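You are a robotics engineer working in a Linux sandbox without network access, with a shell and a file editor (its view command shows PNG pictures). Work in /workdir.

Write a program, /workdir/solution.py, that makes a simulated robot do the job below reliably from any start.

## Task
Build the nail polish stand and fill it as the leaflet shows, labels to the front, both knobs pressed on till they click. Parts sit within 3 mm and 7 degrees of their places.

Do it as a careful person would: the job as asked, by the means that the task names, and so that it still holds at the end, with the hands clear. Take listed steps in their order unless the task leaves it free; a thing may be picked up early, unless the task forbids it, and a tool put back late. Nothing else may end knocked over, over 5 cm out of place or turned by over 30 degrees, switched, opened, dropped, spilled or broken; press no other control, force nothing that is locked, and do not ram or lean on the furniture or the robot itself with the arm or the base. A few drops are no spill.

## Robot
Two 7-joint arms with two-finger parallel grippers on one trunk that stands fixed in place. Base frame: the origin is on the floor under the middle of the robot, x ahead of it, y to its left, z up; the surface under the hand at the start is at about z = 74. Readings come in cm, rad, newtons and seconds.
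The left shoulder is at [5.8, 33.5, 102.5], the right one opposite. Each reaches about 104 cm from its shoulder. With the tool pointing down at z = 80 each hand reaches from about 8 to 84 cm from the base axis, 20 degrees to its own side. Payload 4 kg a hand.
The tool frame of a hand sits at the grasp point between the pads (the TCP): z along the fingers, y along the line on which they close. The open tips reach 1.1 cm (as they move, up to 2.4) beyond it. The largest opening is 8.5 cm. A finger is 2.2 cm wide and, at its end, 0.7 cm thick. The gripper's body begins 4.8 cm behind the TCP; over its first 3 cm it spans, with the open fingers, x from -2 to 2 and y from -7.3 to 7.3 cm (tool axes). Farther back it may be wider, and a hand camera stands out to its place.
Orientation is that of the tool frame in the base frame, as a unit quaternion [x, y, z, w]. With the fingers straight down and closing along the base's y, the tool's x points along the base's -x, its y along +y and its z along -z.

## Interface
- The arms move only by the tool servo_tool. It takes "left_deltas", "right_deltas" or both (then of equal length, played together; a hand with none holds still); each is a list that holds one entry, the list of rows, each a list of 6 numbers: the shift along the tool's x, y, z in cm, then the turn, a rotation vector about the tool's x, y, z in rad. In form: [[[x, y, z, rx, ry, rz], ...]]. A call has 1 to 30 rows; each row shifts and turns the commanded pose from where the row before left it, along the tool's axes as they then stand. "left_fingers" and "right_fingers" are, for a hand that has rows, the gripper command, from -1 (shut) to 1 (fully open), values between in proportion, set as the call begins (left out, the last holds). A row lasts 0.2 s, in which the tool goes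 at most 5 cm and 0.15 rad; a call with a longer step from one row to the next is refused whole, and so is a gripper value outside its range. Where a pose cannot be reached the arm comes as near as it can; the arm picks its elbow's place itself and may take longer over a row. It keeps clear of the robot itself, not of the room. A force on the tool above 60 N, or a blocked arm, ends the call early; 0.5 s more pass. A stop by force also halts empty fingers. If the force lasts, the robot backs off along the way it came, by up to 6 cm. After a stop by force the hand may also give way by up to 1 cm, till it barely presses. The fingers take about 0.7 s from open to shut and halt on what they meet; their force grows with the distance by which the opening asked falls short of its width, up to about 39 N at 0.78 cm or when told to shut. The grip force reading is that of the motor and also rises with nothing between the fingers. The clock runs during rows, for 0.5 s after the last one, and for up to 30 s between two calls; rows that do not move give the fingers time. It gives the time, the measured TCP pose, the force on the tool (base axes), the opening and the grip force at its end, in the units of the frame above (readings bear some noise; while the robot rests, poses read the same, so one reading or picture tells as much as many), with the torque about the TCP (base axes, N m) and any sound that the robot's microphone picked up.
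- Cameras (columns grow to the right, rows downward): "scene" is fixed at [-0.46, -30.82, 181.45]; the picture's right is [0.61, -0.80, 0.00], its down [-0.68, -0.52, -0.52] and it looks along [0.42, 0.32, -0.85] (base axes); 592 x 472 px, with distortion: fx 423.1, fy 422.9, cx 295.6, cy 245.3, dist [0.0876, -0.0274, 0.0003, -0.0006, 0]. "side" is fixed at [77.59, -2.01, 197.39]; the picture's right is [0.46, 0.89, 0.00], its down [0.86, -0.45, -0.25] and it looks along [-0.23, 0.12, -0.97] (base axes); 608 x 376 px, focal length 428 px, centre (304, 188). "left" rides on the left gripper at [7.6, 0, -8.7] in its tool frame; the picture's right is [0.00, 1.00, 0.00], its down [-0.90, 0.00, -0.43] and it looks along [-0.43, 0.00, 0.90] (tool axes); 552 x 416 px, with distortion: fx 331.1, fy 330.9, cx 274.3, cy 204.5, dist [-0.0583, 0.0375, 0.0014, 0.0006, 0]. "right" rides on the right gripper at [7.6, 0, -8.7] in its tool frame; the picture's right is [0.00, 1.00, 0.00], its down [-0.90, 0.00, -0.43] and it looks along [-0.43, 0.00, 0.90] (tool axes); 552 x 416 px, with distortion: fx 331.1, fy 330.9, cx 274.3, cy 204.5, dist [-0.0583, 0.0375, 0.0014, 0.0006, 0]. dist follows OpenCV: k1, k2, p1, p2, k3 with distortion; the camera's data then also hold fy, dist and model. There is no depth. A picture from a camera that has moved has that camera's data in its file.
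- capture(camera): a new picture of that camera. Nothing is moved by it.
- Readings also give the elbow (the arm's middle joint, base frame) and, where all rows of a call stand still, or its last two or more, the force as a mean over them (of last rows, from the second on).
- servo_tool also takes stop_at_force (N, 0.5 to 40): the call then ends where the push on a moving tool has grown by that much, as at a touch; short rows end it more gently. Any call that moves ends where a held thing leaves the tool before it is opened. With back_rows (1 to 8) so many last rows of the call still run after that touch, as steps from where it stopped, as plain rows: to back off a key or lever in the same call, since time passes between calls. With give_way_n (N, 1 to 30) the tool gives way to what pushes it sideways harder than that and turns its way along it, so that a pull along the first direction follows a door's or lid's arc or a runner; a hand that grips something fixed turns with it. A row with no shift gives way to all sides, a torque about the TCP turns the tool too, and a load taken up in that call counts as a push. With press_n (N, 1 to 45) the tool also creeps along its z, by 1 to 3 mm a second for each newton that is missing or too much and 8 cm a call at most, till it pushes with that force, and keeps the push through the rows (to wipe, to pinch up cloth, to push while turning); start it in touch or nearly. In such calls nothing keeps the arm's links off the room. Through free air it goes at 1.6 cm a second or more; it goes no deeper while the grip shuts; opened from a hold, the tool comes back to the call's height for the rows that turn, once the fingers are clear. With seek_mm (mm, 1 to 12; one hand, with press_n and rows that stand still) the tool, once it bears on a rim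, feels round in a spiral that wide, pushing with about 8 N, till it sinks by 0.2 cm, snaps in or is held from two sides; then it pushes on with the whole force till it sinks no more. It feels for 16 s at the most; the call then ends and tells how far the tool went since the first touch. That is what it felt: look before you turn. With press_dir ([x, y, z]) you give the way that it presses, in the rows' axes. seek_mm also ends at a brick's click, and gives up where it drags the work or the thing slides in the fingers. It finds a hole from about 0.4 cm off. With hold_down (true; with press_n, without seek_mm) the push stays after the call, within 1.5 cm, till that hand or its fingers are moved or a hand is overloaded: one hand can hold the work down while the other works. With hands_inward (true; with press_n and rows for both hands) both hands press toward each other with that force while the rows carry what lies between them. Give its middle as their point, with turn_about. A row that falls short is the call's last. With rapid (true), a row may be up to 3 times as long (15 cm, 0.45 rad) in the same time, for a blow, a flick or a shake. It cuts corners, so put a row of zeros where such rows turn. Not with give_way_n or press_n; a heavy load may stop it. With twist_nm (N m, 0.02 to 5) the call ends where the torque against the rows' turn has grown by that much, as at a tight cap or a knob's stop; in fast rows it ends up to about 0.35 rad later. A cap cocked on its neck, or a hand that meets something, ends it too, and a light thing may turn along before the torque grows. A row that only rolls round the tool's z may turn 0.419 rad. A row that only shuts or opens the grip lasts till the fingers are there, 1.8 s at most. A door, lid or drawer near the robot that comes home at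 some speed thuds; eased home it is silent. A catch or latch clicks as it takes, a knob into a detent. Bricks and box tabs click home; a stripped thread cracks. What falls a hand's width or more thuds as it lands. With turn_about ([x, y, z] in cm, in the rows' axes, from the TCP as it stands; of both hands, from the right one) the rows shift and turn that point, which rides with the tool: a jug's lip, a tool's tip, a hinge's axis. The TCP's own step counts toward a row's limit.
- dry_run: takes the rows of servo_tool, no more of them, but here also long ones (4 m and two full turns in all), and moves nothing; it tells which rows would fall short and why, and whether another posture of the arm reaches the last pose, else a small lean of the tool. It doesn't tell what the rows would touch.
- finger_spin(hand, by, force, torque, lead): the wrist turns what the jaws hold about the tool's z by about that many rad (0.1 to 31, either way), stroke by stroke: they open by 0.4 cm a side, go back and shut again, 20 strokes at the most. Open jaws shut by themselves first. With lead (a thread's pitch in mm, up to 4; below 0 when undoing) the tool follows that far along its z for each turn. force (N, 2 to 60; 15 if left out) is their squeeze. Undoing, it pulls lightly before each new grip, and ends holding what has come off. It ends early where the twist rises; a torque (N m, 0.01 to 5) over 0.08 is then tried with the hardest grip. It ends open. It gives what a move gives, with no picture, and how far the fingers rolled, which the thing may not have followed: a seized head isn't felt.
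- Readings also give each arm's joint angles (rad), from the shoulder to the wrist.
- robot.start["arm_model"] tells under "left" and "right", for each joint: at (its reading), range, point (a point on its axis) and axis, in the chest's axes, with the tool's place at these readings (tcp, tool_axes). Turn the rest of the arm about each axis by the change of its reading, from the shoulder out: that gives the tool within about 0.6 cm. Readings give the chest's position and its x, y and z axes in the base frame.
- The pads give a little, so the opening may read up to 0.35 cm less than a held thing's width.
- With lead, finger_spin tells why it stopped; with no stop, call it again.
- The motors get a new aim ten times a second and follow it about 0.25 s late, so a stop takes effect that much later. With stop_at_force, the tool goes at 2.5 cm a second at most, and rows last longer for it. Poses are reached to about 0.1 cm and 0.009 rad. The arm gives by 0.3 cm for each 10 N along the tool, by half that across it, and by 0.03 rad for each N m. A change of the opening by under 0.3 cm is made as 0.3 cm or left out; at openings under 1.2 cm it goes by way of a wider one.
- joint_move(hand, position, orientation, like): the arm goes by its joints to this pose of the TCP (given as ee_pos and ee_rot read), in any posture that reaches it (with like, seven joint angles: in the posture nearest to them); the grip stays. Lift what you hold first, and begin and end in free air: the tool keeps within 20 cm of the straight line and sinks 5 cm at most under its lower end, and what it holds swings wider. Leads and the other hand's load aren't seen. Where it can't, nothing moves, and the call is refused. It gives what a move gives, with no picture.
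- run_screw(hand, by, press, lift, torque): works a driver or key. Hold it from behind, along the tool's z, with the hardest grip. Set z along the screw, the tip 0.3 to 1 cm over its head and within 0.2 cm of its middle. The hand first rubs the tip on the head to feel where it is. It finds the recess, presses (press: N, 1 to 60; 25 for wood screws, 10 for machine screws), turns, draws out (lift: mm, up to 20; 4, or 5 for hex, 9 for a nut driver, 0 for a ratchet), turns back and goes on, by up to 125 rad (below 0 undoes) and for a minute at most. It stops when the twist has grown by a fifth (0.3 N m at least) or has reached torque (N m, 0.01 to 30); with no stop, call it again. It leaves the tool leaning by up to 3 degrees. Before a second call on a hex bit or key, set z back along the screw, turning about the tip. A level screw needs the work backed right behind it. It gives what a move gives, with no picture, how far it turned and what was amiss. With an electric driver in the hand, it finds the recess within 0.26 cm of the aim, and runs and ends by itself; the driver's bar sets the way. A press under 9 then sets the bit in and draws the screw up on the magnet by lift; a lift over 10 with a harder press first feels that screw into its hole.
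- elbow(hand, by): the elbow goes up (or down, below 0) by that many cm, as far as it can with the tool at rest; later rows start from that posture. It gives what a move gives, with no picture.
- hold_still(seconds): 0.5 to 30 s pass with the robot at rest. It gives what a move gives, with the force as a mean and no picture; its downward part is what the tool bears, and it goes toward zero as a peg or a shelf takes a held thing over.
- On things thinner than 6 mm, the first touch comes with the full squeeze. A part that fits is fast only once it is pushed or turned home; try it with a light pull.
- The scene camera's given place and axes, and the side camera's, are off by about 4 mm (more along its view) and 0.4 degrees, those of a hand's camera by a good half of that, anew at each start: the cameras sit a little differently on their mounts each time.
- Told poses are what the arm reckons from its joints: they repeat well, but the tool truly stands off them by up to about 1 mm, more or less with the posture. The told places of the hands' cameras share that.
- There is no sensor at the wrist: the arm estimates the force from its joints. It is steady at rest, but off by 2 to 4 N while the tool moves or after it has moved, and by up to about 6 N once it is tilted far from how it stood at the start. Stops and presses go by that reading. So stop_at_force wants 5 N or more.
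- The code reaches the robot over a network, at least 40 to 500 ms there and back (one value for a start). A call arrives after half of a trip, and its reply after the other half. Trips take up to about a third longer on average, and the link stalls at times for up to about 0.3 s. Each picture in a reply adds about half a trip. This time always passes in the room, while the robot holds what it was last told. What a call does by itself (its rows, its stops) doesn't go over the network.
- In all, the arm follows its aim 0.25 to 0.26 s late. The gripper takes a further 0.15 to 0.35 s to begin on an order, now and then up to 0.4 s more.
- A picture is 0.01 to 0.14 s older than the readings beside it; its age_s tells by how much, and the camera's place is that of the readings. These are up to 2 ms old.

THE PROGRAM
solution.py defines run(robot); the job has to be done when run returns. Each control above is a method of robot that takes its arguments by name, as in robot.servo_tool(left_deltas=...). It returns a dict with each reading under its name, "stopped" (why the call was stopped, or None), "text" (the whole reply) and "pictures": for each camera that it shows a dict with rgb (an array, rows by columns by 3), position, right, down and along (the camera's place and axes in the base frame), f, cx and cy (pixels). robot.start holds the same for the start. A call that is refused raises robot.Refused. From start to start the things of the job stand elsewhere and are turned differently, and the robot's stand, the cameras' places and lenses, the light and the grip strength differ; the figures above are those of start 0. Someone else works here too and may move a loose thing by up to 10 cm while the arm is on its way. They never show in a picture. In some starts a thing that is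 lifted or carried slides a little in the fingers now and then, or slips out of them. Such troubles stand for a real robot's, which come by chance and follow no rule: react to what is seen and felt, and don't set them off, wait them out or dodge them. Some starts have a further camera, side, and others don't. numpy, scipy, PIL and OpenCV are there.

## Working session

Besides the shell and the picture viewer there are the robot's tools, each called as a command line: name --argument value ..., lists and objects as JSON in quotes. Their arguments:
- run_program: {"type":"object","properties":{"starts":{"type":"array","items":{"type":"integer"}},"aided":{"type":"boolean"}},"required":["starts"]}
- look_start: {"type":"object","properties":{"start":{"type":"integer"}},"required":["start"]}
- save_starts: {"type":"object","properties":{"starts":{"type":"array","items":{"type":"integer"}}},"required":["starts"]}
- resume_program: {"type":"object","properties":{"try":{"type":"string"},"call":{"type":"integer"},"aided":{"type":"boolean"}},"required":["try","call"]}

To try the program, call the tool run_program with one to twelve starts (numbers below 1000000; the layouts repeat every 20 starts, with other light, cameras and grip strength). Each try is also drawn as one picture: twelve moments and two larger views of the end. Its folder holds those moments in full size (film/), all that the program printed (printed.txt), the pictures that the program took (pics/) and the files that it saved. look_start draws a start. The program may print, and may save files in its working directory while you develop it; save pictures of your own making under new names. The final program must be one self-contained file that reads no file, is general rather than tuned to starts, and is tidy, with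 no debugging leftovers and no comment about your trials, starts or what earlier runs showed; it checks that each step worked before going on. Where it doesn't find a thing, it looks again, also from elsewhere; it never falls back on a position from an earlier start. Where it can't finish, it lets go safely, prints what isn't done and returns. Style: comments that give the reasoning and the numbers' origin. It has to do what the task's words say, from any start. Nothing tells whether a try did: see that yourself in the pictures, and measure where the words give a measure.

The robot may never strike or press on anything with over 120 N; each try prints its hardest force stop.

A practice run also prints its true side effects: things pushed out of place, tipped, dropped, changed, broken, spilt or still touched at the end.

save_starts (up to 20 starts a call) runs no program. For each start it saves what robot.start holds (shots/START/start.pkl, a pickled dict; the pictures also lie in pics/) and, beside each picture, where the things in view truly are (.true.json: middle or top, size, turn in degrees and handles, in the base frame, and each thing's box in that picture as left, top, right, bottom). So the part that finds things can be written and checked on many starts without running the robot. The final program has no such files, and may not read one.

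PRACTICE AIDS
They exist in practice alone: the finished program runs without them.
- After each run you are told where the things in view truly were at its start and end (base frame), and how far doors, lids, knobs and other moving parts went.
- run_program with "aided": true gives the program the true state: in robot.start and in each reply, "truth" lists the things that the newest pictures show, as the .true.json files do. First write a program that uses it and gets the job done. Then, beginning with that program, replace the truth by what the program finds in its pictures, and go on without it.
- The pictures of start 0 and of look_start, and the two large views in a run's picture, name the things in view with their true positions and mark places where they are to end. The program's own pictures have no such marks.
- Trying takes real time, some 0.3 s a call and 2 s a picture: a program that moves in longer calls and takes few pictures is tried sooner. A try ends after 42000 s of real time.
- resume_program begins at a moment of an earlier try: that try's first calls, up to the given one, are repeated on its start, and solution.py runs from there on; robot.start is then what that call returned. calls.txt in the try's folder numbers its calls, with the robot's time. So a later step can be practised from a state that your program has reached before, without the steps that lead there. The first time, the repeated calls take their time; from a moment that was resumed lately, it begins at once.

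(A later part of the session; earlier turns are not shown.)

```bash
cd /workdir && cat src/10_geom.py src/20_vision.py
```

```text
"""Builds the nail polish stand and fills it as the leaflet shows.

Lengths are in cm, angles in rad, poses are 4 x 4 matrices in the base frame.
"""
import collections
import contextlib
import functools
import itertools

import cv2
import numpy as np
from scipy import fft, linalg, ndimage
from scipy.optimize import linear_sum_assignment
from scipy.spatial import Delaunay
from scipy.spatial.transform import Rotation

DEG = np.pi / 180
X, Y, Z = np.eye(3)
TABLE = 74.0


# ---------------------------------------------------------------- poses

def shift(*by):
    pose = np.eye(4)
    pose[:3, 3] = np.ravel(by)
    return pose


def turn(vector):
    pose = np.eye(4)
    pose[:3, :3] = cv2.Rodrigues(np.asarray(vector, float))[0]
    return pose


def inv(pose):
    out = np.eye(4)
    out[:3, :3] = pose[:3, :3].T
    out[:3, 3] = -pose[:3, 3] @ pose[:3, :3]
    return out


def apply(pose, points):
    return np.asarray(points, float) @ pose[:3, :3].T + pose[:3, 3]


def pose_of(place, axes):
    return shift(place) @ linalg.block_diag(axes, 1)


def step_pose(step):
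    """The pose for a shift and a rotation vector, as in a servo row."""
    return shift(step[:3]) @ turn(step[3:])


def step_between(a, b):
    """The shift and rotation vector, in a's axes, that lead from a to b."""
    d = inv(a) @ b
    return np.r_[d[:3, 3], Rotation.from_matrix(d[:3, :3]).as_rotvec()]


def lever(arm):
    """Turns a small shift and turn of one point into that of a point that lies arm farther."""
    return np.block([[np.eye(3), np.cross(np.eye(3), arm).T], [np.zeros((3, 3)), np.eye(3)]])


def wrap(angle, period=2 * np.pi):
    return (angle + period / 2) % period - period / 2


def yaw_of(pose):
    return np.arctan2(pose[1, 0], pose[0, 0])


def norm(vectors):
    return np.linalg.norm(vectors, axis=-1)


def unit(vectors):
    return vectors / (norm(vectors)[..., None] + 1e-12)


def grid(*axes):
    return np.stack(np.meshgrid(*axes, indexing="ij"), -1).reshape(-1, len(axes))


def span(half, step):
    """Values from about -half to half, zero among them."""
    n = int(round(half / step))
    return np.arange(-n, n + 1) * step


# ---------------------------------------------------------------- shapes

def box(x, y, z):
    """A box as [low corner, high corner]; a single number is a half width."""
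    return np.array([(-a, a) if np.isscalar(a) else sorted(a) for a in (x, y, z)], float).T


def around(middle, width):
    return middle - width / 2, middle + width / 2


def lathe(profile, x=0.0, y=0.0):
    """The corner points of a convex body turned from (radius, height) pairs."""
    a = np.arange(32) * np.pi / 16
    return np.vstack([np.c_[x + r * np.cos(a), y + r * np.sin(a), np.full(32, z)]
                      for r, z in profile])


def ring(radius, z, slope, x=0.0):
    """A level circle as pieces (middle, run, normal); slope is that of the surface that bears it."""
    out = lathe([(1, 0)])[::2]
    return np.c_[radius * out + (x, 0, z), radius * np.cross(Z, out) * np.pi / 8,
                 out * np.sin(slope * DEG) + Z * np.cos(slope * DEG)]


def skin(boxes, gap=0.8):
    """Points on the boxes' faces, at most gap apart."""
    points = []
    for low, high in boxes:
        p = grid(*[np.linspace(a, b, int(np.ceil((b - a) / gap)) + 1) for a, b in zip(low, high)])
        points.append(p[((p == low) | (p == high)).any(1)])
    return np.vstack(points)


def within(points, boxes, margin):
    """Which points lie in one of the boxes, these being widened by the margin."""
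    return ((points > boxes[:, 0, None] - margin) & (points < boxes[:, 1, None] + margin)).all(-1).any(0)


class Shape:
    """A rigid part: blocks less cuts, with convex round bodies and marks on its surface."""

    EDGE_GAP = 0.25

    def __init__(self, name, blocks=(), cuts=(), rounds=(), marks=()):
        self.name, self.rounds, self.marks = name, rounds, np.reshape(marks, (-1, 9))
        self.boxes, edges = [], [np.empty((0, 6))]
        if blocks:
            planes = [np.unique(np.array([*blocks, *cuts])[:, :, k].round(4)) for k in range(3)]
            middles = grid(*[(p[1:] + p[:-1]) / 2 for p in planes])
            solid = np.zeros(len(middles), bool)
            for group, filled in (blocks, True), (cuts, False):
                for low, high in group:
                    solid[((middles > low) & (middles < high)).all(1)] = filled
            solid = solid.reshape([len(p) - 1 for p in planes])
            edges += self._edges(solid, planes)
            self.boxes = self._merge(solid, planes)
        self.edges = np.vstack(edges)
        self.flat_boxes = np.reshape(self.boxes, (-1, 2, 3))
        self.boxes = np.array(self.boxes + [[r.min(0), r.max(0)] for r in rounds])
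        self.skin = skin(self.boxes)
        self.low, self.high = self.skin.min(0), self.skin.max(0)
        self.middle = (self.low + self.high) / 2
        self.radius = norm(self.high - self.middle)
        self.levers = np.sqrt(self.radius ** 2 - (self.high - self.middle) ** 2)    # from each axis to the corners

    def turned(self, vector):
        return shift(self.middle) @ turn(vector) @ shift(-self.middle)

    def _edges(self, solid, planes):
        """Short pieces (middle, run) of the outer edges: where one of four cells is solid."""
        pieces = []
        for k in range(3):
            i, j = [a for a in range(3) if a != k]
            s = np.pad(solid.transpose(i, j, k), 1).astype(int)
            outer = (s[1:, 1:] + s[:-1, 1:] + s[1:, :-1] + s[:-1, :-1] == 1).astype(int)
            change = np.diff(outer, axis=2)
            for (a, b, first), (_, _, last) in zip(np.argwhere(change > 0), np.argwhere(change < 0)):
                # Corners are rounded off by blur, so the last millimetre is left out.
                low, high = planes[k][first] + 0.1, planes[k][last] - 0.1
                n = max(1, int(round((high - low) / self.EDGE_GAP)))
                piece = np.zeros((n, 6))
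                piece[:, i], piece[:, j], piece[:, 3 + k] = planes[i][a], planes[j][b], (high - low) / n
                piece[:, k] = low + (np.arange(n) + 0.5) * (high - low) / n
                pieces.append(piece)
        return pieces

    @staticmethod
    def _merge(solid, planes):
        """A few large boxes that cover the solid cells."""
        boxes, left = [], solid.copy()
        while left.any():
            low = np.argwhere(left)[0]
            high = low + 1
            for k in range(3):
                while high[k] < solid.shape[k]:
                    wider = high + np.eye(3, dtype=int)[k]
                    if not solid[tuple(map(slice, low, wider))].all():
                        break
                    high = wider
            left[tuple(map(slice, low, high))] = False
            boxes.append([[planes[k][end[k]] for k in range(3)] for end in (low, high)])
        return boxes


# The kit, measured in close pictures of the hand cameras. In every part's frame x runs
# across the stand, y toward its back and z up from the part's underside. Boards are 0.9
# thick, and every slot and hole is 0.06 wider than what goes into it.
BOARD = 0.9
PLAY = 0.06
SIDE_X = 9.5                    # the sides' middle planes
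HALF_LENGTH = 11.3              # of tiers, rail and header
PITCH = 4.6                     # of the wells and of the steps
STEP_Y = (-6.2, -1.6, 3.0)      # the steps' middles, front to back
STEP_Z = (3.3, 6.3, 9.3)
PEG_HEIGHT = 1.7                # each step has a peg for its tier
TONGUE = 1.1                    # under a side, for the base's slot
RAIL_Y, NOTCH_FLOOR, NOTCH_LIP = 6.35, 11.15, 13.3
DOWEL_Y, POST_TOP, DOWEL_TOP = 7.865, 17.15, 21.45
WELL, WELL_FLOOR = 2.76, 0.5
ENDS = (-SIDE_X, SIDE_X)


def well_places(count):
    return (np.arange(count) - (count - 1) / 2) * PITCH


def tier_shape(name, wells):
    return Shape(name, [box(HALF_LENGTH, 2.2, (0, 1.4))],
                 [box(around(x, BOARD + PLAY), 0.9 + PLAY / 2, (0, 1.4)) for x in ENDS]
                 + [box(around(x, WELL), WELL / 2, (WELL_FLOOR, 1.4)) for x in well_places(wells)])


def side_shape():
    t = BOARD / 2
    blocks = [box(t, 5.0, (0, TONGUE)), box(t, (5.3, 8.9), (TONGUE, NOTCH_LIP)),
              box(t, (RAIL_Y, 8.9), (TONGUE, POST_TOP))]
    for y, z in zip(STEP_Y, STEP_Z):
        blocks += [box(t, around(y, PITCH), (TONGUE, z)), box(t, around(y, 1.8), (z, z + PEG_HEIGHT))]
    notch = box(t, around(RAIL_Y, BOARD + PLAY), (NOTCH_FLOOR, POST_TOP))
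    dowel = lathe([(0.35, POST_TOP), (0.35, DOWEL_TOP - 0.1), (0.29, DOWEL_TOP)], 0, DOWEL_Y)
    return Shape("side", blocks, [notch], [dowel])


def bottle_shape():
    corner = lathe([(0.3 * np.cos(a), 0.3 * np.sin(a)) for a in span(90, 30) * DEG])[::2]
    body = np.vstack([corner + c for c in grid((-0.99, 0.99), (-0.99, 0.99), (0.3, 3.3))])
    cap = lathe([(0.76, 4.12), (0.66, 7.44), (0.5, 7.6)])
    label = ([(x, -1.3, z, 0.2, 0, 0, *-Y) for x, z in grid(span(0.8, 0.2), (1.26, 2.92))]
             + [(x, -1.3, z, 0, 0, 0.2, *-Y) for x, z in grid((-0.92, 0.92), 2.09 + span(0.6, 0.2))])
    return Shape("bottle", rounds=[body, cap], marks=label)


BASE = Shape("base", [box(11.8, 9.5, (0, 1.2))],
             [box(around(x, BOARD + PLAY), 5.0 + PLAY / 2, (0, 1.2)) for x in ENDS])
SIDE = side_shape()
TIER3 = tier_shape("three-well tier", 3)
TIER4 = tier_shape("four-well tier", 4)
PLANK = tier_shape("tier", 0)       # what both kinds have in common
RAIL = Shape("back rail", [box(HALF_LENGTH, BOARD / 2, (0, 5.0))],
             [box(around(x, BOARD + PLAY), BOARD / 2, (0, 2.5)) for x in ENDS])
HEADER = Shape("header", [box(HALF_LENGTH, 0.8, (0, 3.4))],
               marks=[ring(0.38, z, slope, x) for x in ENDS for z, slope in ((0, 180), (3.4, 0))])
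KNOB = Shape("knob", rounds=[lathe([(0.66, 0), (1.085, 0.52), (1.085, 1.43), (0.8, 1.94), (0.0, 2.14)])],
             marks=[ring(0.8, 1.94, 30), ring(1.085, 1.43, 80), ring(0.66, 0, 180), ring(0.38, 0, 180)])
BOTTLE = bottle_shape()
RACK = Shape("rack", [box(7.4, 6.5, (0, 1.75))])


def tip_reach(opening):
    """How far the tips lie beyond the TCP: they swing on 5.7 cm links, 1.1 when open."""
    return np.sqrt(5.7 ** 2 - (opening / 2 - 0.55) ** 2) - 3.28


def finger_boxes(opening):
    """Tip, pad, knuckle and the slanting links of both fingers, in the tool frame."""
    y, tip = opening / 2, tip_reach(opening)
    elbow = 6.4 + 0.22 * y
    one = [box(1.1, (y, y + 0.7), (tip - 0.7, tip)),
           box(1.1, (y, y + 1.3), (tip - 3.7, tip - 0.7)),
           box(1.9, (y, y + 1.6), (tip - 4.1, tip - 3.5))]
    for i in range(4):
        one.append(box(2.0, (y * (1 - i / 4), y + 3.0 + (elbow - y - 3.0) * (i + 1) / 4),
                       (tip - 5.1 - i, tip - 4.1 - i)))
    return np.concatenate([one, np.sort(np.array(one) * (1, -1, 1), axis=1)])


# The rest of the hand, as the other hand's camera shows it: body, flange and wrist, the
# hand camera with its stalk, a box opposite to it, and the wrist's own camera housing.
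PALM = np.array([box(2.0, 7.3, (-10.0, -4.8)), box(3.8, 3.8, (-24.0, -10.0)),
                 box((6.3, 10.2), 1.6, (-11.4, -8.0)), box((3.8, 7.5), 0.6, (-12.6, -10.0)),
                 box((-5.8, -2.8), 2.0, (-11.9, -7.9)), box((3.8, 8.4), 4.7, (-17.2, -13.5))])


class Thing:
    """A part in the room. Its pose is relative to its parent: the base, a hand or nothing."""

    def __init__(self, shape, pose, colour=None):
        self.shape, self.pose, self.colour = shape, pose, colour
        self.parent = None
        self.marked = shape is not BOTTLE       # whether its marks are known to be where its shape has them
        self.labels = np.zeros(4)               # of a bottle: the evidence for a label on each face

    def __str__(self):
        return f"{self.colour} {self.shape.name}" if self.colour else self.shape.name

    def world(self, view=None):
        """The pose in the base frame; of a held thing, as of the view's picture."""
        return self.pose if self.parent is None else self.parent.world(view) @ self.pose

    def points(self):
        return apply(self.world(), self.shape.skin)

    def middle(self):
        return apply(self.world(), self.shape.middle)


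# ---------------------------------------------------------------- pictures

# A hand camera's right, down and along as columns, in the tool's axes.
CAMERA_AXES = turn(-np.arcsin(0.4303) * Y) @ turn(90 * DEG * Z)


class Correction:
    """A small unknown pose: how a camera sits on its mount, or a tool off its told pose."""

    def __init__(self):
        self.pose = np.eye(4)


class Camera(Correction):
    """A hand camera: its seat on the mount, and the colour in which it shows the grey table."""

    grey = None

    def balance(self, colours):
        """Takes the grey from colours on the table. The cast stays, the exposure follows the scene."""
        hues = unit(colours)
        if self.grey is None:
            self.grey = colours[np.argmax((norm(hues[:, None] - hues[::8]) < 0.015).sum(1))]
        bare = colours[norm(hues - unit(self.grey)) < 0.03]
        if len(bare) > 150:
            self.grey = np.percentile(bare, 55, axis=0)
        return (100 / self.grey).astype(np.float32)


def sample(image, pixels):
    """The image's values at pixels of any shape, interpolated."""
    flat = np.zeros((-(-pixels[..., 0].size // 512) * 512 + 512, 2), np.float32)
    flat[:pixels[..., 0].size] = pixels.reshape(-1, 2)
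    values = cv2.remap(image, flat.reshape(-1, 512, 2), None, cv2.INTER_LINEAR,
                       borderMode=cv2.BORDER_REPLICATE)
    values = values.reshape(len(flat), -1)[:pixels[..., 0].size]
    return values.reshape(pixels.shape[:-1] + image.shape[2:])


def rays_hit(points, eye, boxes, grow):
    """Which of the lines from the points to the eye pass through a box."""
    slope = 1 / (eye - points + 1e-9)
    near, far = 0.0, 1.0
    for k in range(3):
        a = (boxes[:, 0, k, None] - grow - points[:, k]) * slope[:, k]
        b = (boxes[:, 1, k, None] + grow - points[:, k]) * slope[:, k]
        near, far = np.maximum(near, np.minimum(a, b)), np.minimum(far, np.maximum(a, b))
    return (near < far).any(0)


# Red, green and blue in percent of the table's grey: of the parts' tops and of the bottles' bodies.
COLOURS = {"white": (190, 185, 177), "rose": (184, 120, 138), "wood": (152, 119, 78),
           "red": (110, 30, 32), "orange": (155, 75, 24), "yellow": (143, 116, 33), "green": (48, 95, 57),
           "blue": (45, 66, 111), "purple": (73, 48, 97), "pink": (141, 84, 98), "brown": (72, 47, 35),
           "grey": (91, 91, 91), "black": (34, 34, 34)}

# The colour by which a shape is sought; a bottle is sought by its cap.
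PAINT = {BASE: "rose", HEADER: "rose", SIDE: "white", RAIL: "white", BOTTLE: "white",
         TIER3: "wood", TIER4: "wood", PLANK: "wood", RACK: "wood", KNOB: "gold"}


def polish_gap(rgb, colour):
    """How far colours lie from that of a polish; a face may be twice as bright in light as in shade."""
    ratios = np.log((rgb + 5) / np.add(COLOURS[colour], 5))
    return norm(ratios - 0.72 * ratios.mean(-1, keepdims=True))


def has_colour(rgb, colour):
    if colour == "gold":    # it gleams, so only its hue counts: 0.42 to 0.55, against 0.27 for wood
        return (rgb[..., 1] - rgb[..., 2] > 0.38 * rgb[..., 0]) & (rgb[..., 0] > np.maximum(rgb[..., 1], 50) - 5)
    if colour == "black":   # the stand's shade leaves the table half its brightness
        return rgb.max(-1) < 50
    if colour not in PAINT.values():
        return polish_gap(rgb, colour) < 0.35
    # Bright cameras clip at 165.
    shades = np.minimum(np.outer((0.76, 0.87, 0.98, 1.09, 1.2), COLOURS[colour]), 165)
    return norm(np.minimum(rgb, 165)[..., None, :] - shades.astype(np.float32)).min(-1) < 18


class View:
    """One picture, with its camera and the hands' poses at that moment."""

    def __init__(self, picture, name, mount, tools, openings):
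        self.name, self.mount, self.sway = name, mount, Correction()
        self.tools, self.openings = dict(tools), openings
        self.rgb = cv2.GaussianBlur(np.asarray(picture["rgb"], np.float32), (0, 0), 0.6)
        self.size = np.array(self.rgb.shape[1::-1])
        self.focal = np.array([picture["f"], picture.get("fy", picture["f"])])
        # The told centre counts from the picture's corner, not from the first pixel's middle.
        self.centre = np.array([picture["cx"], picture["cy"]]) - 0.5
        self.dist = np.array(picture.get("dist", np.zeros(5)), float)
        axes = np.array([picture[k] for k in ("right", "down", "along")], float).T
        self.told = shift(picture["position"]) @ turn(Rotation.from_matrix(axes).as_rotvec())
        # The camera's axes are told with one digit more than the tool's.
        self.tools[name] = self.told @ CAMERA_AXES.T
        self.tools[name][:3, 3] = tools[name][:3, 3]
        self.hand = np.concatenate([finger_boxes(openings[name]), [box(3.8, 3.8, (-8.5, -6.5))]])
        self.rgb *= mount.balance(self.colours(grid(np.arange(28, 68), np.arange(-55, 55), [TABLE])))
        self.masks = {}

    def camera(self):
        return self.told @ self.sway.pose @ self.mount.pose

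    def project(self, points):
        q = apply(inv(self.camera()), points)
        depth = np.maximum(q[..., 2], 0.01)
        x, y = np.clip(q[..., 0] / depth, -1.6, 1.6), np.clip(q[..., 1] / depth, -1.6, 1.6)
        k1, k2, p1, p2, k3 = self.dist
        r = x * x + y * y
        radial = 1 + r * (k1 + r * (k2 + r * k3))
        return np.stack([x * radial + 2 * p1 * x * y + p2 * (r + 2 * x * x),
                         y * radial + 2 * p2 * x * y + p1 * (r + 2 * y * y)], -1) * self.focal + self.centre

    def on_level(self, pixels, z):
        """Where the pixels' rays meet the level z."""
        plain = (np.reshape(pixels, (-1, 1, 2)) - self.centre) / self.focal
        plain = cv2.undistortPoints(plain, np.eye(3), self.dist)[:, 0]
        camera = self.camera()
        rays = np.c_[plain, np.ones(len(plain))] @ camera[:3, :3].T
        return camera[:3, 3] + rays * (z - camera[2, 3]) / np.minimum(rays[:, 2:], -1e-3)

    def inside(self, pixels, border=4):
        return ((pixels >= border) & (pixels < self.size - 1 - border)).all(-1)

    def hidden(self, points, things=()):
        """Which points lie behind the fingers or behind one of the things."""
        eye = self.camera()[:3, 3]
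        screens = [(t.world(self), t.shape.boxes, 0.08) for t in things]
        screens.append((self.tools[self.name], self.hand, 0.2))
        out = np.zeros(len(points), bool)
        for pose, boxes, grow in screens:
            local, local_eye = apply(inv(pose), points), apply(inv(pose), eye)
            whole = np.array([[boxes[:, 0].min(0), boxes[:, 1].max(0)]])
            near = ~out & rays_hit(local, local_eye, whole, grow)
            if near.any():
                out[near] = rays_hit(local[near], local_eye, boxes, grow)
        return out

    def colours(self, points, things=()):
        """The colours of those points that are in sight."""
        pixels = self.project(points)
        return sample(self.rgb, pixels[self.inside(pixels) & ~self.hidden(points, things)])

    def detail(self):
        """The picture's fine pattern of light and dark, without its grain and its shading."""
        light = np.log(self.rgb.min(-1) + 20)
        return cv2.GaussianBlur(light, (0, 0), 1.0) - cv2.GaussianBlur(light, (0, 0), 2.5)

    def mask(self, colour, known):
        """Two layers: where the picture has the colour, and where neither the hand nor a like thing is."""
        if colour not in self.masks:
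            self.masks[colour] = has_colour(self.rgb, colour)
        things = [t for t in known if PAINT[t.shape] == colour or t.shape is BOTTLE]
        layers = np.dstack([self.masks[colour], np.ones(self.rgb.shape[:2])]).astype(np.float32)
        for pose, boxes in [(self.tools[self.name], self.hand)] + [(t.world(self), t.shape.boxes) for t in things]:
            for corners in boxes:
                pixels = self.project(apply(pose, grid(*corners.T + (-0.1, 0.1))))
                cv2.fillConvexPoly(layers, cv2.convexHull(pixels.round().astype(np.int32)), (0, 0))
        return layers

    def outline(self, thing, scene=()):
        """The thing's visible edges as short pieces in its own frame: middles, runs, and which are marks."""
        shape, pose = thing.shape, thing.world(self)
        eye = apply(inv(pose), self.camera()[:3, 3])
        pieces = shape.edges
        # Round bodies go from far to near, each covering the outlines behind it.
        for body in sorted(shape.rounds, key=lambda b: -norm(b.mean(0) - eye)):
            pixels = self.project(apply(pose, body)).astype(np.float32)
            hull = cv2.convexHull(pixels, returnPoints=False)[:, 0]
            if len(hull) < 3:
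                continue
            sides = unit(np.roll(pixels[hull], -1, 0) - pixels[hull])
            offset = self.project(apply(pose, pieces[:, :3]))[:, None] - pixels[hull]
            outside = (offset[..., 0] * sides[:, 1] - offset[..., 1] * sides[:, 0]).max(1) > 2
            loop = body[np.r_[hull, hull[0]]]
            along = np.r_[0, np.cumsum(norm(np.diff(loop, axis=0)))]
            marks = np.linspace(0, along[-1], int(along[-1] / 0.2) + 2)
            loop = np.stack([np.interp(marks, along, loop[:, k]) for k in range(3)], 1)
            pieces = np.vstack([pieces[outside], np.c_[(loop[1:] + loop[:-1]) / 2, np.diff(loop, axis=0)]])
        marks = shape.marks[thing.marked & ((unit(eye - shape.marks[:, :3]) * shape.marks[:, 6:]).sum(1) > 0.15)]
        pieces = np.c_[np.vstack([pieces, marks[:, :6]]), np.repeat((0, 1), (len(pieces), len(marks)))]
        pieces = pieces[self.inside(self.project(apply(pose, pieces[:, :3])))]
        if len(shape.flat_boxes):
            start = pieces[:, :3] + 0.03 * unit(eye - pieces[:, :3])
            pieces = pieces[~rays_hit(start, eye, shape.flat_boxes, 1e-5)]
        pieces = pieces[~self.hidden(apply(pose, pieces[:, :3]), [t for t in scene if t is not thing])]
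        return pieces[:, :3], pieces[:, 3:6], pieces[:, 6] > 0


# ---------------------------------------------------------------- fitting shapes to edges

FAINTEST_EDGE = 2.3     # percent of the table's grey a pixel; the cameras' grain stays below this
FOUND = 0.6             # share of an outline on edges; a wrong place gets up to a half by chance


class Match:
    """For each visible piece of a thing's outline, the picture's edges next to it."""

    def __init__(self, view, thing, scene, reach):
        self.view, self.thing = view, thing
        self.points, runs, is_mark = view.outline(thing, scene)
        pose = thing.world(view)
        self.pixels = view.project(apply(pose, self.points))
        run = view.project(apply(pose, self.points + 0.1 * runs)) - self.pixels
        along = unit(run)
        self.normal = along[:, ::-1] * (1, -1)
        # Pieces count by their length in the picture, up to the 5 px over which errors go together.
        self.weight = np.minimum(10 * norm(run) / 5, 1.0)
        # An edge with a parallel one within the blur, or in the shade on the table, reads off.
        apart = self.pixels[None].astype(np.float32) - self.pixels[:, None].astype(np.float32)
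        i, j = np.nonzero((np.abs(apart) < 5).all(-1))
        off_line = norm(np.cross(self.points[j] - self.points[i], unit(runs[i]))) > 0.25
        twin = (off_line & ~is_mark[j] & (np.abs((apart[i, j] * self.normal[i]).sum(1)) < 3.0)
                & (np.abs((along[i] * along[j]).sum(1)) > 0.9))
        self.weight[np.unique(i[twin])] *= 0.3
        depth = norm(apply(pose, self.points) - view.camera()[:3, 3])
        self.weight[np.unique(i[twin & (is_mark[i] | (depth[i] > depth[j] + 0.2))])] = 0
        self.weight[apply(pose, self.points)[:, 2] < TABLE + 0.3] *= 0.1

        offsets = span(reach + 1.5, 0.5)
        line = self.pixels[:, None] + offsets[:, None] * self.normal[:, None]
        colours = sample(view.rgb, np.array([line + k * along[:, None] for k in (-1.2, 0, 1.2)])).mean(0)
        slope = norm(colours[:, 2:] - colours[:, :-2]) / np.sqrt(3)
        before, here, after = slope[:, :-2], slope[:, 1:-1], slope[:, 2:]
        peak = (here >= before) & (here > after) & (here > FAINTEST_EDGE)
        bend = np.minimum(before - 2 * here + after, -1e-6)
        self.edges = offsets[2:-2] + 0.25 * (before - after) / bend * peak
        self.strength = here * peak

    def misses(self, tolerance):
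        """Each piece's distance from its likeliest edge (px), and the trust in that edge."""
        pixels = self.view.project(apply(self.thing.world(self.view), self.points))
        miss = self.edges - ((pixels - self.pixels) * self.normal).sum(1)[:, None]
        near = 1 / (1 + (miss / tolerance) ** 2)
        best = np.arange(len(miss)), np.argmax(np.sqrt(self.strength) * near, axis=1)
        strength = self.strength[best]
        return miss[best], near[best] ** 2 * strength / (strength + 6)

    def found(self):
        """How much of the outline lies on edges."""
        miss, trust = self.misses(1.0)
        return self.weight[(np.abs(miss) < 1.0) & (trust > 0)].sum()


def spread_about(frame, spread):
    """A spread of shifts and turns along a frame's axes, for the thing in which that frame lies."""
    return lever(-frame[:3, 3]) @ np.kron(np.eye(2), frame[:3, :3]) * spread


def fit(views, things, freedom, scene=(), reaches=(6, 3, 2), unseen=0.0):
    """Moves the poses named in freedom till the things' outlines lie on the pictures' edges.

    freedom gives, for things and Corrections, the spread of their present pose as three
    shifts and three turns. Returns the share of the outlines that was found; for things that
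    are hardly in sight it tends to unseen.
    """
    column = {node: 6 * i for i, node in enumerate(freedom)}
    first = [node.pose for node in freedom]
    spreads = [np.diag(s) if np.ndim(s) == 1 else s for s in freedom.values()]
    prior = linalg.block_diag(*[np.linalg.inv(s @ s.T + 1e-10 * np.eye(6)) for s in spreads])
    for reach in reaches:
        matches = [Match(v, t, scene, reach) for v in views for t in things]
        matches = [m for m in matches if len(m.points)]
        for tolerance in np.array([0.7, 0.5, 0.35, 0.3]) * reach if freedom else ():
            system = prior.copy()
            pull = -prior @ np.concatenate([step_between(a, n.pose) for a, n in zip(first, freedom)])
            for m in matches:
                view, thing = m.view, m.thing
                miss, trust = m.misses(tolerance)
                points = apply(thing.world(view), m.points)
                moved = view.project(points + 0.01 * np.r_[np.zeros((1, 3)), np.eye(3)][:, None])
                gain = ((moved[1:] - moved[0]) * m.normal).sum(-1).T / 0.01
                chain = [(thing, thing.world(view), 1), (view.mount, view.camera(), -1),
                         (view.sway, view.camera(), -1)]
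                if thing.parent in column:
                    chain.append((thing.parent, thing.parent.world(view), 1))
                slopes = np.zeros((len(points), len(prior)))
                for node, pose, sign in chain:
                    if node in column:
                        swing = np.cross(points - pose[:3, 3], gain)
                        slopes[:, column[node]:column[node] + 6] = sign * np.c_[gain @ pose[:3, :3],
                                                                                swing @ pose[:3, :3]]
                weight = m.weight * trust / max(0.3, tolerance / 2) ** 2
                system += slopes.T @ (slopes * weight[:, None])
                pull += slopes.T @ (miss * weight)
            step = np.linalg.solve(system, pull)
            for node, at in column.items():
                node.pose = node.pose @ step_pose(step[at:at + 6])
    little = things[0].shape.radius / 2
    return (sum(m.found() for m in matches) + unseen * little) / (sum(m.weight.sum() for m in matches) + little)


def best_fit(views, thing, guesses, spread, scene, riders=(), rate=float):
    """Fits a thing, with what rides on it, from each guess and keeps the best; returns its rated share."""
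    trials = []
    for guess in guesses:
        thing.pose = guess
        trials.append((rate(fit(views, [thing, *riders], {thing: spread}, scene, (9, 5, 3, 2))), thing.pose))
    share, thing.pose = max(trials, key=lambda t: t[0])
    return share
```

```bash
cd /workdir && cat src/25_search.py src/35_fallen.py src/40_kit.py
```

```text
# ---------------------------------------------------------------- searching the table

MAP_CORNER, MAP_CELL, MAP_CELLS = np.array([14.0, -76.8]), 0.3, (256, 512)


def level_maps(views, colour, levels, known):
    """For each cell of each level, the share of the pictures that show the colour there."""
    cells = grid(*[c + MAP_CELL * np.arange(n) for c, n in zip(MAP_CORNER, MAP_CELLS)], [0])
    votes = np.zeros((len(levels), len(cells), 2), np.float32)
    for view in views:
        mask = view.mask(colour, known)
        for i, z in enumerate(levels):
            pixels = view.project(cells + z * Z)
            votes[i] += sample(mask, pixels) * view.inside(pixels)[:, None]
    return (votes[..., 0] / (votes[..., 1] + 0.3)).reshape(-1, *MAP_CELLS)


def resting(shape, level=TABLE, tipped=(0, 0, 0)):
    """The shape's pose with its middle over the origin, turned by tipped and lying on the level."""
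    pose = turn(tipped) @ shift(-shape.middle)
    return shift(0, 0, level - apply(pose, shape.skin)[:, 2].min()) @ pose


def stencil(shape, pose):
    """Points on the shape's top near its rim, with weights above 0, and round it, below 0."""
    axis = span(15, MAP_CELL)
    cells = grid(axis, axis)
    tops = np.zeros(len(cells))
    for corners in shape.boxes[1:] if shape is BOTTLE else shape.boxes:
        low, high = np.sort(apply(pose, corners), axis=0)
        inside = ((cells >= low[:2]) & (cells <= high[:2])).all(1)
        # A round body is widest below its top.
        tops[inside] = np.maximum(tops[inside], high[2] - (0.8 if shape in (BOTTLE, KNOB) else 0))
    tops = tops.reshape(len(axis), -1).round(1)
    away, nearest = ndimage.distance_transform_edt(tops == 0, MAP_CELL, return_indices=True)
    on = (tops > 0) & (ndimage.distance_transform_edt(tops > 0, MAP_CELL) < 1.0)
    off = (away > 0.35) & (away < 1.0)
    weights = (on / on.sum() - off / off.sum()).ravel()
    return np.c_[cells, tops[tuple(nearest)].ravel()][weights != 0], weights[weights != 0]


def candidates(views, shape, pose, known, area):
    """The likeliest places and headings of a shape that rests as in pose, each with its score."""
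    points, weights = stencil(shape, pose)
    levels = np.unique(points[:, 2])
    spectra = fft.rfft2(level_maps(views, PAINT[shape], levels, known))
    best, best_yaw = np.zeros(MAP_CELLS), np.zeros(MAP_CELLS)
    for yaw in np.arange(0, 360, 3 if shape.radius > 5 else 10) * DEG:
        cells = np.round(apply(turn(yaw * Z), points)[:, :2] / MAP_CELL).astype(int)
        spectrum = 0
        for z, level in zip(levels, spectra):
            kernel, here = np.zeros(MAP_CELLS, np.float32), points[:, 2] == z
            np.add.at(kernel, tuple(-cells[here].T), weights[here])
            spectrum = spectrum + level * fft.rfft2(kernel)
        score = fft.irfft2(spectrum)
        best_yaw[score > best] = yaw
        best = np.maximum(best, score)
    peaks = np.argwhere((best == ndimage.maximum_filter(best, 11)) & (best > 0.25) & area)
    return [(best[i, j], shift(*MAP_CORNER + MAP_CELL * np.array([i, j]), 0) @ turn(best_yaw[i, j] * Z) @ pose)
            for i, j in sorted(peaks, key=lambda p: -best[tuple(p)])]


def on_a_level(thing, along=0.5, about=0.1):
    """The spread of the pose of a thing that can only slide and turn on what it lies on."""
    up = np.abs(thing.world()[2, :3])
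    return np.r_[along * (1 - up) + 0.03, about * up + 0.003]


def settle(views, thing, known):
    """Fits a thing that lies loose; returns the share of its outline that was found."""
    # A standing bottle's round cap says nothing about how its body is turned.
    spins = (0, 30, -30) if thing.shape is BOTTLE and thing.pose[2, 2] > 0.9 else (0,)
    return best_fit(views, thing, [thing.pose @ turn(a * DEG * Z) for a in spins], on_a_level(thing, about=0.3), known)


def overlap(a, b):
    """Whether two things would take up the same room. A knob's box has corners 0.8 cm off the knob."""
    for one, other in (a, b), (b, a):
        points = apply(inv(other.world()) @ one.world(), np.vstack([one.shape.skin, one.shape.boxes.mean(1)]))
        if within(points, other.shape.boxes, -0.8 if KNOB in (a.shape, b.shape) else -0.3).any():
            return True
    return False


def nearest_views(views, thing):
    showing = [v for v in views if v.inside(v.project(thing.middle()))]
    return sorted(showing, key=lambda v: norm(v.told[:3, 3] - thing.middle()))[:6]


def sightings(views, ways, known, area, count):
    """The best finds, count at the most, among ways to rest, each given as (shape, pose)."""
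    rated = []
    for shape, pose in ways:
        for score, guess in candidates(views, shape, pose, known, area)[:2 * count + 6]:
            thing = Thing(shape, guess)
            near = nearest_views(views, thing)
            share = settle(near, thing, known)
            if share > FOUND and len(near) > 1:
                rated.append((share + score / 2, thing))
    found = []
    for _, thing in sorted(rated, key=lambda r: -r[0]):
        if len(found) < count and not any(overlap(thing, t) for t in [*known, *found]):
            found.append(thing)
    return found


def polish_colour(views, bottle, known):
    """The colour of a bottle's body, from points inside it that its cap doesn't cover."""
    points, colours = grid(span(0.7, 0.35), span(0.7, 0.35), (0.6, 1.0, 2.0, 2.6, 3.2)), []
    for view in views:
        eye = apply(inv(bottle.world(view)), view.camera()[:3, 3])
        free = points[~rays_hit(points, eye, BOTTLE.boxes[1:], 0.1)]
        colours.append(view.colours(apply(bottle.world(view), free), [t for t in known if t is not bottle]))
    # The darkest third is free of label and gloss, and a quarter darker than the polish as a whole.
    colours = np.vstack([*colours, COLOURS["white"]])
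    return 1.3 * np.median(colours[np.argsort(colours.min(1))[:len(colours) // 3 + 1]], axis=0)


def cards_relief(views, known):
    """The heights of the leaflet and the colour card: white tents that lean back by 30 degrees."""
    white = level_maps(views, "white", [TABLE + 0.5], known)[0] > 0.5
    white[:int((50 - MAP_CORNER[0]) / MAP_CELL)] = False    # they stand on the table's far half
    white = ndimage.binary_closing(ndimage.binary_opening(white, np.ones((3, 4))), np.ones((3, 41)))
    behind = np.maximum.accumulate(ndimage.binary_opening(white, np.ones((3, 10))), axis=0)
    return TABLE + np.minimum(np.cumsum(behind, axis=0) * MAP_CELL * np.tan(60 * DEG), 27)




# ---------------------------------------------------------------- searching for what has fallen

VOXEL, ROOM_CORNER, ROOM_CELLS = 0.5, np.array([18, -66, TABLE]), (130, 264, 50)


def floor_map(view, relief):
    """The height at which each pixel's ray meets the relief."""
    columns, rows = [np.arange(1, n, 3) for n in view.size]
    pixels = grid(rows, columns)[:, ::-1]
    rays = np.linspace(view.on_level(pixels, TABLE), view.on_level(pixels, TABLE + 24), 48).reshape(-1, 3)
    heights = np.where(relief.at(rays) > rays[:, 2], rays[:, 2], TABLE).reshape(48, len(rows), -1).max(0)
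    return cv2.resize(heights.astype(np.float32), view.size, interpolation=cv2.INTER_NEAREST)


def votes(views, colour, known, cards):
    """For each voxel, how well the pictures agree on a colour there that nothing known accounts for."""
    voxels = ROOM_CORNER + VOXEL * grid(*map(np.arange, ROOM_CELLS))
    relief, tents = Relief(cards, known, 0.0), Relief(cards, [], 0.3)
    open_air = voxels[:, 2] > relief.at(voxels)
    points = voxels[open_air].astype(np.float32)
    yes, seen = np.zeros((2, len(points)))
    for view in views:
        mask = view.mask(colour, known) * (floor_map(view, tents) <= TABLE)[..., None]
        pixels = view.project(points)
        shown, free, floor = sample(np.dstack([mask, floor_map(view, relief)]), pixels).T * view.inside(pixels)
        yes += shown
        seen += np.where(points[:, 2] > floor, free, shown)
    volume = np.zeros(len(voxels))
    volume[open_air] = yes / (seen + 1.5)
    return volume.reshape(ROOM_CELLS)


def probes(shape, colour):
    """By colour, points from a part's middle with weights: above 0 inside it, below 0 round a board's rim."""
    if shape is BOTTLE:
        return {"white": grid([0], [0], np.linspace(0.6, 3.5, 8), [1 / 8]),
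                colour: grid((-0.9, 0.9), (-0.9, 0.9), (-3.4, -0.6), [1 / 8])}
    if shape is KNOB:
        return {"gold": grid(*[(-0.35, 0.35)] * 3, [1 / 8])}
    half = shape.high - shape.middle
    points = grid(*[span(h + 1.5, 0.5) if h > half.min() else [0] for h in half])
    inside = within(points + shape.middle, shape.flat_boxes, 1e-6)
    apart, rng = norm(points[inside, None] - points[~inside]), np.random.default_rng(0)
    on, off = points[inside][np.abs(apart.min(1) - 1.0) < 0.45], points[~inside][np.abs(apart.min(0) - 1.3) < 0.45]
    return {PAINT[shape]: np.c_[np.vstack([rng.choice(on, 50), rng.choice(off, 50)]), np.repeat((1, -0.7), 50) / 50]}


def swarm(shape, points, volumes):
    """Random poses climb toward those that put the points on their colours. Returns (score, pose), best first."""
    rng, count = np.random.default_rng(0), 4000
    colour = PAINT[shape]
    odds = volumes[colour].ravel() ** 10 + 1e-20
    seeds = np.c_[np.unravel_index(rng.choice(len(odds), count, p=odds / odds.sum()), ROOM_CELLS)]
    turns = (Rotation.from_rotvec(np.outer(rng.uniform(0, 2 * np.pi, count), Z))
             * Rotation.from_rotvec(rng.normal(0, 0.2, (count, 3))) * Rotation.create_group("O")[rng.integers(24, size=count)])
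    places = ROOM_CORNER + VOXEL * seeds - turns.apply(rng.choice(points[colour][:8, :3], count))
    turns, scores = turns.as_matrix(), np.full(count, -1.0)
    for step in np.geomspace(0.25 * shape.radius, 0.2, 200):
        shifts, swings = step * rng.random((2, len(places), 1)) ** 2 * rng.normal(size=(2, len(places), 3))
        new_places, new_turns = places + shifts, turns @ Rotation.from_rotvec(swings / shape.levers).as_matrix()
        new = 1
        for colour, local in points.items():
            cells = (local[:, :3] @ new_turns.transpose(0, 2, 1) + new_places[:, None] - ROOM_CORNER) / VOXEL
            agreement = local[:, 3] @ ndimage.map_coordinates(volumes[colour], cells.T, order=1)
            new = new * np.maximum(agreement, 0.01) ** (1 / len(points))
        better = new > scores
        places[better], turns[better], scores[better] = new_places[better], new_turns[better], new[better]
        keep = np.argsort(-scores)[:int(0.985 * len(scores))]
        places, turns, scores = places[keep], turns[keep], scores[keep]
    return [(s, pose_of(p, t) @ shift(-shape.middle)) for s, p, t in zip(scores, places, turns)]


def distinct(shape, rated):
    """Of (score, pose), best first, the three best that differ by more than 2 cm somewhere."""
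    out, points = [], shape.skin[::5]
    for score, pose in rated:
        if len(out) < 3 and score > 0.3:
            if all(norm(apply(pose, points)[:, None] - apply(other, points)).min(1).max() > 2 for _, other in out):
                out.append((score, pose))
    return out


def look_alikes(shape):
    """Turns of a part that its colours can't tell apart."""
    if shape is KNOB:
        return [shape.turned(apply(turn(a * Z), tilt * X)) for tilt in np.linspace(0, np.pi, 7)
                for a in np.linspace(0, 2 * np.pi, int(10 * np.sin(tilt)) + 1, endpoint=False)]
    if shape is BOTTLE:     # a body as grey as the table may be at either end of the cap
        return [flip @ turn(a * DEG * Z) for flip in (np.eye(4), shift(11.7 * Z) @ turn(np.pi * X)) for a in (0, 30, 60)]
    return [np.eye(4), shape.turned(np.pi * X)]


def anyhow(shape, along=0.5):
    """The spread of the pose of a thing that may lie in any way."""
    return spread_about(shift(shape.middle), along / np.r_[1, 1, 1, shape.levers])


def edge_evidence(views, thing, known):
    """How much more of the thing's outline lies on edges than would by chance."""
    matches = [Match(view, thing, known, 2) for view in views]
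    return sum(m.found() - FOUND * m.weight.sum() for m in matches if len(m.points))


def hole_evidence(views, knob, known):
    """Above 0 where the pictures show a dark hole in the knob's underside, below 0 where they show none."""
    pose, evidence = knob.world(), 0.0
    for view in views:
        facing = unit(pose[:3, 3] - view.camera()[:3, 3]) @ pose[:3, 2]
        reds = view.colours(apply(pose, lathe([(0.18, 0), (0.52, 0)])[::4]), known)[:, 0] + 1
        if facing > 0.3 and len(reds) == 16:
            evidence += facing * (np.log(np.median(reds[8:]) / reds[:8].mean()) - 0.2)
    return evidence


def lettering(views, header):
    """Light and dark along the header's faces, which bear the same word, as a unit vector."""
    points = grid(span(7.5, 0.15), [HEADER.low[1]], np.arange(0.6, 2.9, 0.2))
    total = np.zeros(len(points))
    for view, spin in itertools.product(views, (0, np.pi)):
        face = apply(header.world() @ turn(spin * Z), points)
        sight, pixels = view.camera()[:3, 3] - face, view.project(face)
        sharpness = np.maximum(sight @ header.world()[:3, 1] * -np.cos(spin), 0) / norm(sight) ** 2
        weights = sharpness ** 2 * view.inside(pixels) * ~view.hidden(face) + 1e-12
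        greens = np.log(sample(view.rgb, pixels)[:, 1] + 10)
        total += weights * (greens - np.average(greens, weights=weights))
    return unit(total)
# ---------------------------------------------------------------- the leaflet

# Seen from the front, from left to right; the bottom row first.
ROWS = (("red", "orange", "yellow"), ("green", "blue", "purple", "pink"), ("brown", "grey", "black"))


class Seat:
    """A part's place in the stand; depth is how far above it the part first meets its bearers."""

    def __init__(self, shape, place, depth, bearers=(), colour=None):
        self.shape, self.depth, self.bearers, self.colour = shape, depth, bearers, colour
        self.pose = shift(place) @ shift(0, 0, BASE.high[2] - TONGUE)
        self.thing, self.clicked = None, False
        # Two points of the part that have to meet their counterparts.
        half = {SIDE: (0, 5.0), BOTTLE: (1.0, 1.0), KNOB: (0, 0)}.get(shape, (SIDE_X, 0))
        self.joints = np.outer((1, -1), (*half, 0))

    def __str__(self):
        return str(Thing(self.shape, self.pose, self.colour))

    def done(self):
        return self.clicked if self.shape is KNOB else self.thing is not None

    def actual(self):
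        """The place as the bearers really stand, which have some play in their own joints."""
        if not self.bearers:
            return self.pose
        a, b = [apply(s.thing.pose @ inv(s.pose), point) - point for s, point in
                zip((self.bearers[0], self.bearers[-1]), apply(self.pose, self.joints + self.depth * Z))]
        twist = np.cross(self.joints[0], a - b)[2] / (2 * norm(self.joints[0]) ** 2 + 1e-9)
        return shift((a + b) / 2 * (1, 1, 0)) @ self.pose @ turn(twist * Z)


def leaflet():
    """The seats in the leaflet's order."""
    sides = [Seat(SIDE, (x, 0, 0), TONGUE) for x in (SIDE_X, -SIDE_X)]
    tiers = [Seat(shape, (0, y, z), PEG_HEIGHT, sides) for shape, y, z in zip((TIER3, TIER4, TIER3), STEP_Y, STEP_Z)]
    rail = Seat(RAIL, (0, RAIL_Y, NOTCH_FLOOR - 2.5), NOTCH_LIP - NOTCH_FLOOR + 2.5, sides)
    bottles = [Seat(BOTTLE, (x, STEP_Y[i], STEP_Z[i] + WELL_FLOOR), TIER3.high[2] - WELL_FLOOR, [tiers[i]], colour)
               for i in (2, 1, 0) for x, colour in zip(well_places(len(ROWS[i])), ROWS[i])]
    header = Seat(HEADER, (0, DOWEL_Y, POST_TOP), DOWEL_TOP - POST_TOP, sides)
    top = POST_TOP + HEADER.high[2]
    knobs = [Seat(KNOB, (side.pose[0, 3], DOWEL_Y, top), DOWEL_TOP - top, [side]) for side in sides]
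    return [*sides, *tiers, rail, *bottles, header, *knobs]


# ---------------------------------------------------------------- grasps

Grasp = collections.namedtuple("Grasp", "width pose cost")      # pose: the tool's, in the part's frame


def pads(width):
    """Where the pads bear on a thing of that width, in the tool frame."""
    return shift(0, 0, tip_reach(width) - 0.6)


def from_above(width, point, heading, lean, cost=0.0):
    """A grasp in which the fingers' lowest corner is level with the point."""
    corner = 1.1 * abs(np.sin(lean * DEG)) + 0.6 * np.cos(lean * DEG)
    return Grasp(width, tool_pose(point + corner * Z, heading * DEG, lean * DEG) @ inv(pads(width)), cost + abs(lean) / 30)


def grasps(shape):
    """The ways to hold a part that is the right way up; leaning the hand adds to the reach."""
    product = itertools.product
    if shape is SIDE:       # by the top step, over its centre of mass, the camera over the steps
        return [from_above(BOARD, (0, y, 7.3), 90, lean, 2.6 - y) for y, lean in [*product([2.6], range(10, 60, 10)), (1.4, 0)]]
    if shape is BOTTLE:     # by the cap, the camera facing the label
        return [from_above(1.5, (0, 0, 4.4), 90 + a, lean, abs(a) / 30)
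                for a, lean in product((7.5, -7.5, 22.5, -22.5), (0, 10, 20, 30, -10, -20))]
    if shape is KNOB:
        return [from_above(2.2, (0, 0, 0.25), a, lean) for a, lean in product(range(0, 360, 30), (0, 15))]
    # Long parts are held a little off their middle, so that the camera sees one of their joints.
    width, z = 2 * shape.high[1], max(0.2, shape.high[2] - 2.2)
    return [from_above(width, (-way * x, 0, z), 90 - 90 * way, lean, abs(x - 1.5) / 5)
            for way, x, lean in product((1, -1), (1.5, 0, 3, -1.5, -3), (0, 15, -15, 25, -25))]


def pinches(shape):
    """Where a part can be pinched however it lies: (point, the fingers' line, width, cost)."""
    if shape is BOTTLE:
        return ([((0, 0, z), line, 2.6, abs(z - 2.2)) for z in (1.4, 2.2, 2.8) for line in (X, Y)]
                + [((0, 0, z), apply(turn(a * DEG * Z), X), 1.45, z - 3) for z in (5.4, 6.4) for a in range(0, 180, 15)]
                + [(BOTTLE.middle, Z, BOTTLE.high[2], 4)])
    if shape is KNOB:
        return [((0, 0, z), line, 2.2, z + cost) for z in (1.0, 1.35) for line, cost in ((X, 0), (Y, 1), (Z, 3))]
    if shape is SIDE:       # the farther from its centre of mass, the more it sags
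        return [((0, y, z), line, width, np.hypot(y - 2.6, z - 6) / 3) for y, z, line, width in
                ((7.1, 12.2, Y, 3.6), (DOWEL_Y, 15, Y, 2.07), (STEP_Y[0], 3.05, Z, 3.9),
                 (2.6, 7.9, X, BOARD), (7.2, 6, X, BOARD), (2.6, 1.7, X, BOARD))]
    return [(shape.middle + x * X, line, (shape.high - shape.low) @ line, abs(x) / 3)
            for x in span(7.5, 1.5) for line in (Y, Z)]


def hand_meets(boxes, tool, opening, margin):
    """Whether the hand touches one of the boxes; its pose is given in their frame."""
    return within(apply(tool, hand_points(opening)), boxes, margin).any()


def rests_on(shape, grasp, up):
    """Whether a part can be set on the table with that side up by a hand that holds it so."""
    tool = grasp.pose
    if shape is SIDE and abs(up[0]) + abs(tool[0, 1]) < 0.9:    # on edge, it has to be held by its faces to be plumb
        return False
    return (abs(tool[:3, 1] @ up) < 0.15 and tool[:3, 2] @ up < -np.cos(62 * DEG)
            and (apply(tool, hand_points(grasp.width)) @ up).min() > (shape.skin @ up).min() + 0.05)


def same_looks(shape):
    """The turns about the upright that leave a part looking the same."""
    return [turn(a * DEG * Z) for a in range(0, 360, {SIDE: 360, BOTTLE: 360, KNOB: 90}.get(shape, 180))]


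def label_evidence(views, bottle, known):
    """Above 0 where the pictures show a label on the bottle's front, below 0 where they show none.

    The label, 1.15 to 2.9 cm up, is compared with the polish over and under it, which has the
    same light, in the channel where the polish is darkest. Print and blur leave at least three
    tenths of the contrast between white and polish; gloss on a bare face gives two at the most.
    """
    channel = np.argmin(COLOURS[bottle.colour])
    full = np.log(COLOURS["white"][channel] / COLOURS[bottle.colour][channel])
    points, evidence = grid(span(0.6, 0.15), [-1.3], (0.65, 3.22, 1.5, 1.75, 2.0, 2.25, 2.5)), 0.0
    for view in views:
        eye = apply(inv(bottle.world(view)), view.camera()[:3, 3]) - (0, -1.3, 2.0)
        pixels_per_cm = view.focal[0] * -eye[1] / norm(eye) ** 2
        colours = view.colours(apply(bottle.world(view), points), known)
        if pixels_per_cm > 2 and len(colours) == len(points):
            rows = colours[:, channel].reshape(-1, 7).mean(0) + 1
            contrast = np.log(rows[2:].mean() / rows[:2].mean()) / full
            evidence += (pixels_per_cm - 1.5) * np.clip(contrast / 0.22 - 1, -1, 1)
    return evidence


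def likeness(first, view, bottle):
    """Compares a held bottle's label and cap in two pictures of its hand: (correlation, shift in px).

    The correlation is over 0.75 if it has moved by no more than 2 mm, and near 0 if it has slid.
    """
    points = np.vstack([grid(span(1.0, 0.1), [-1.3], np.arange(1.1, 3.2, 0.1)),
                        grid(span(0.3, 0.1), [0], np.arange(2.0, 7.9, 0.07))])
    pixels, shifts = first.project(apply(bottle.world(first), points)), grid(span(3, 0.5), span(3, 0.5))
    agreement = unit(sample(view.detail(), pixels + shifts[:, None])) @ unit(sample(first.detail(), pixels))
    return agreement.max(), norm(shifts[agreement.argmax()])
```

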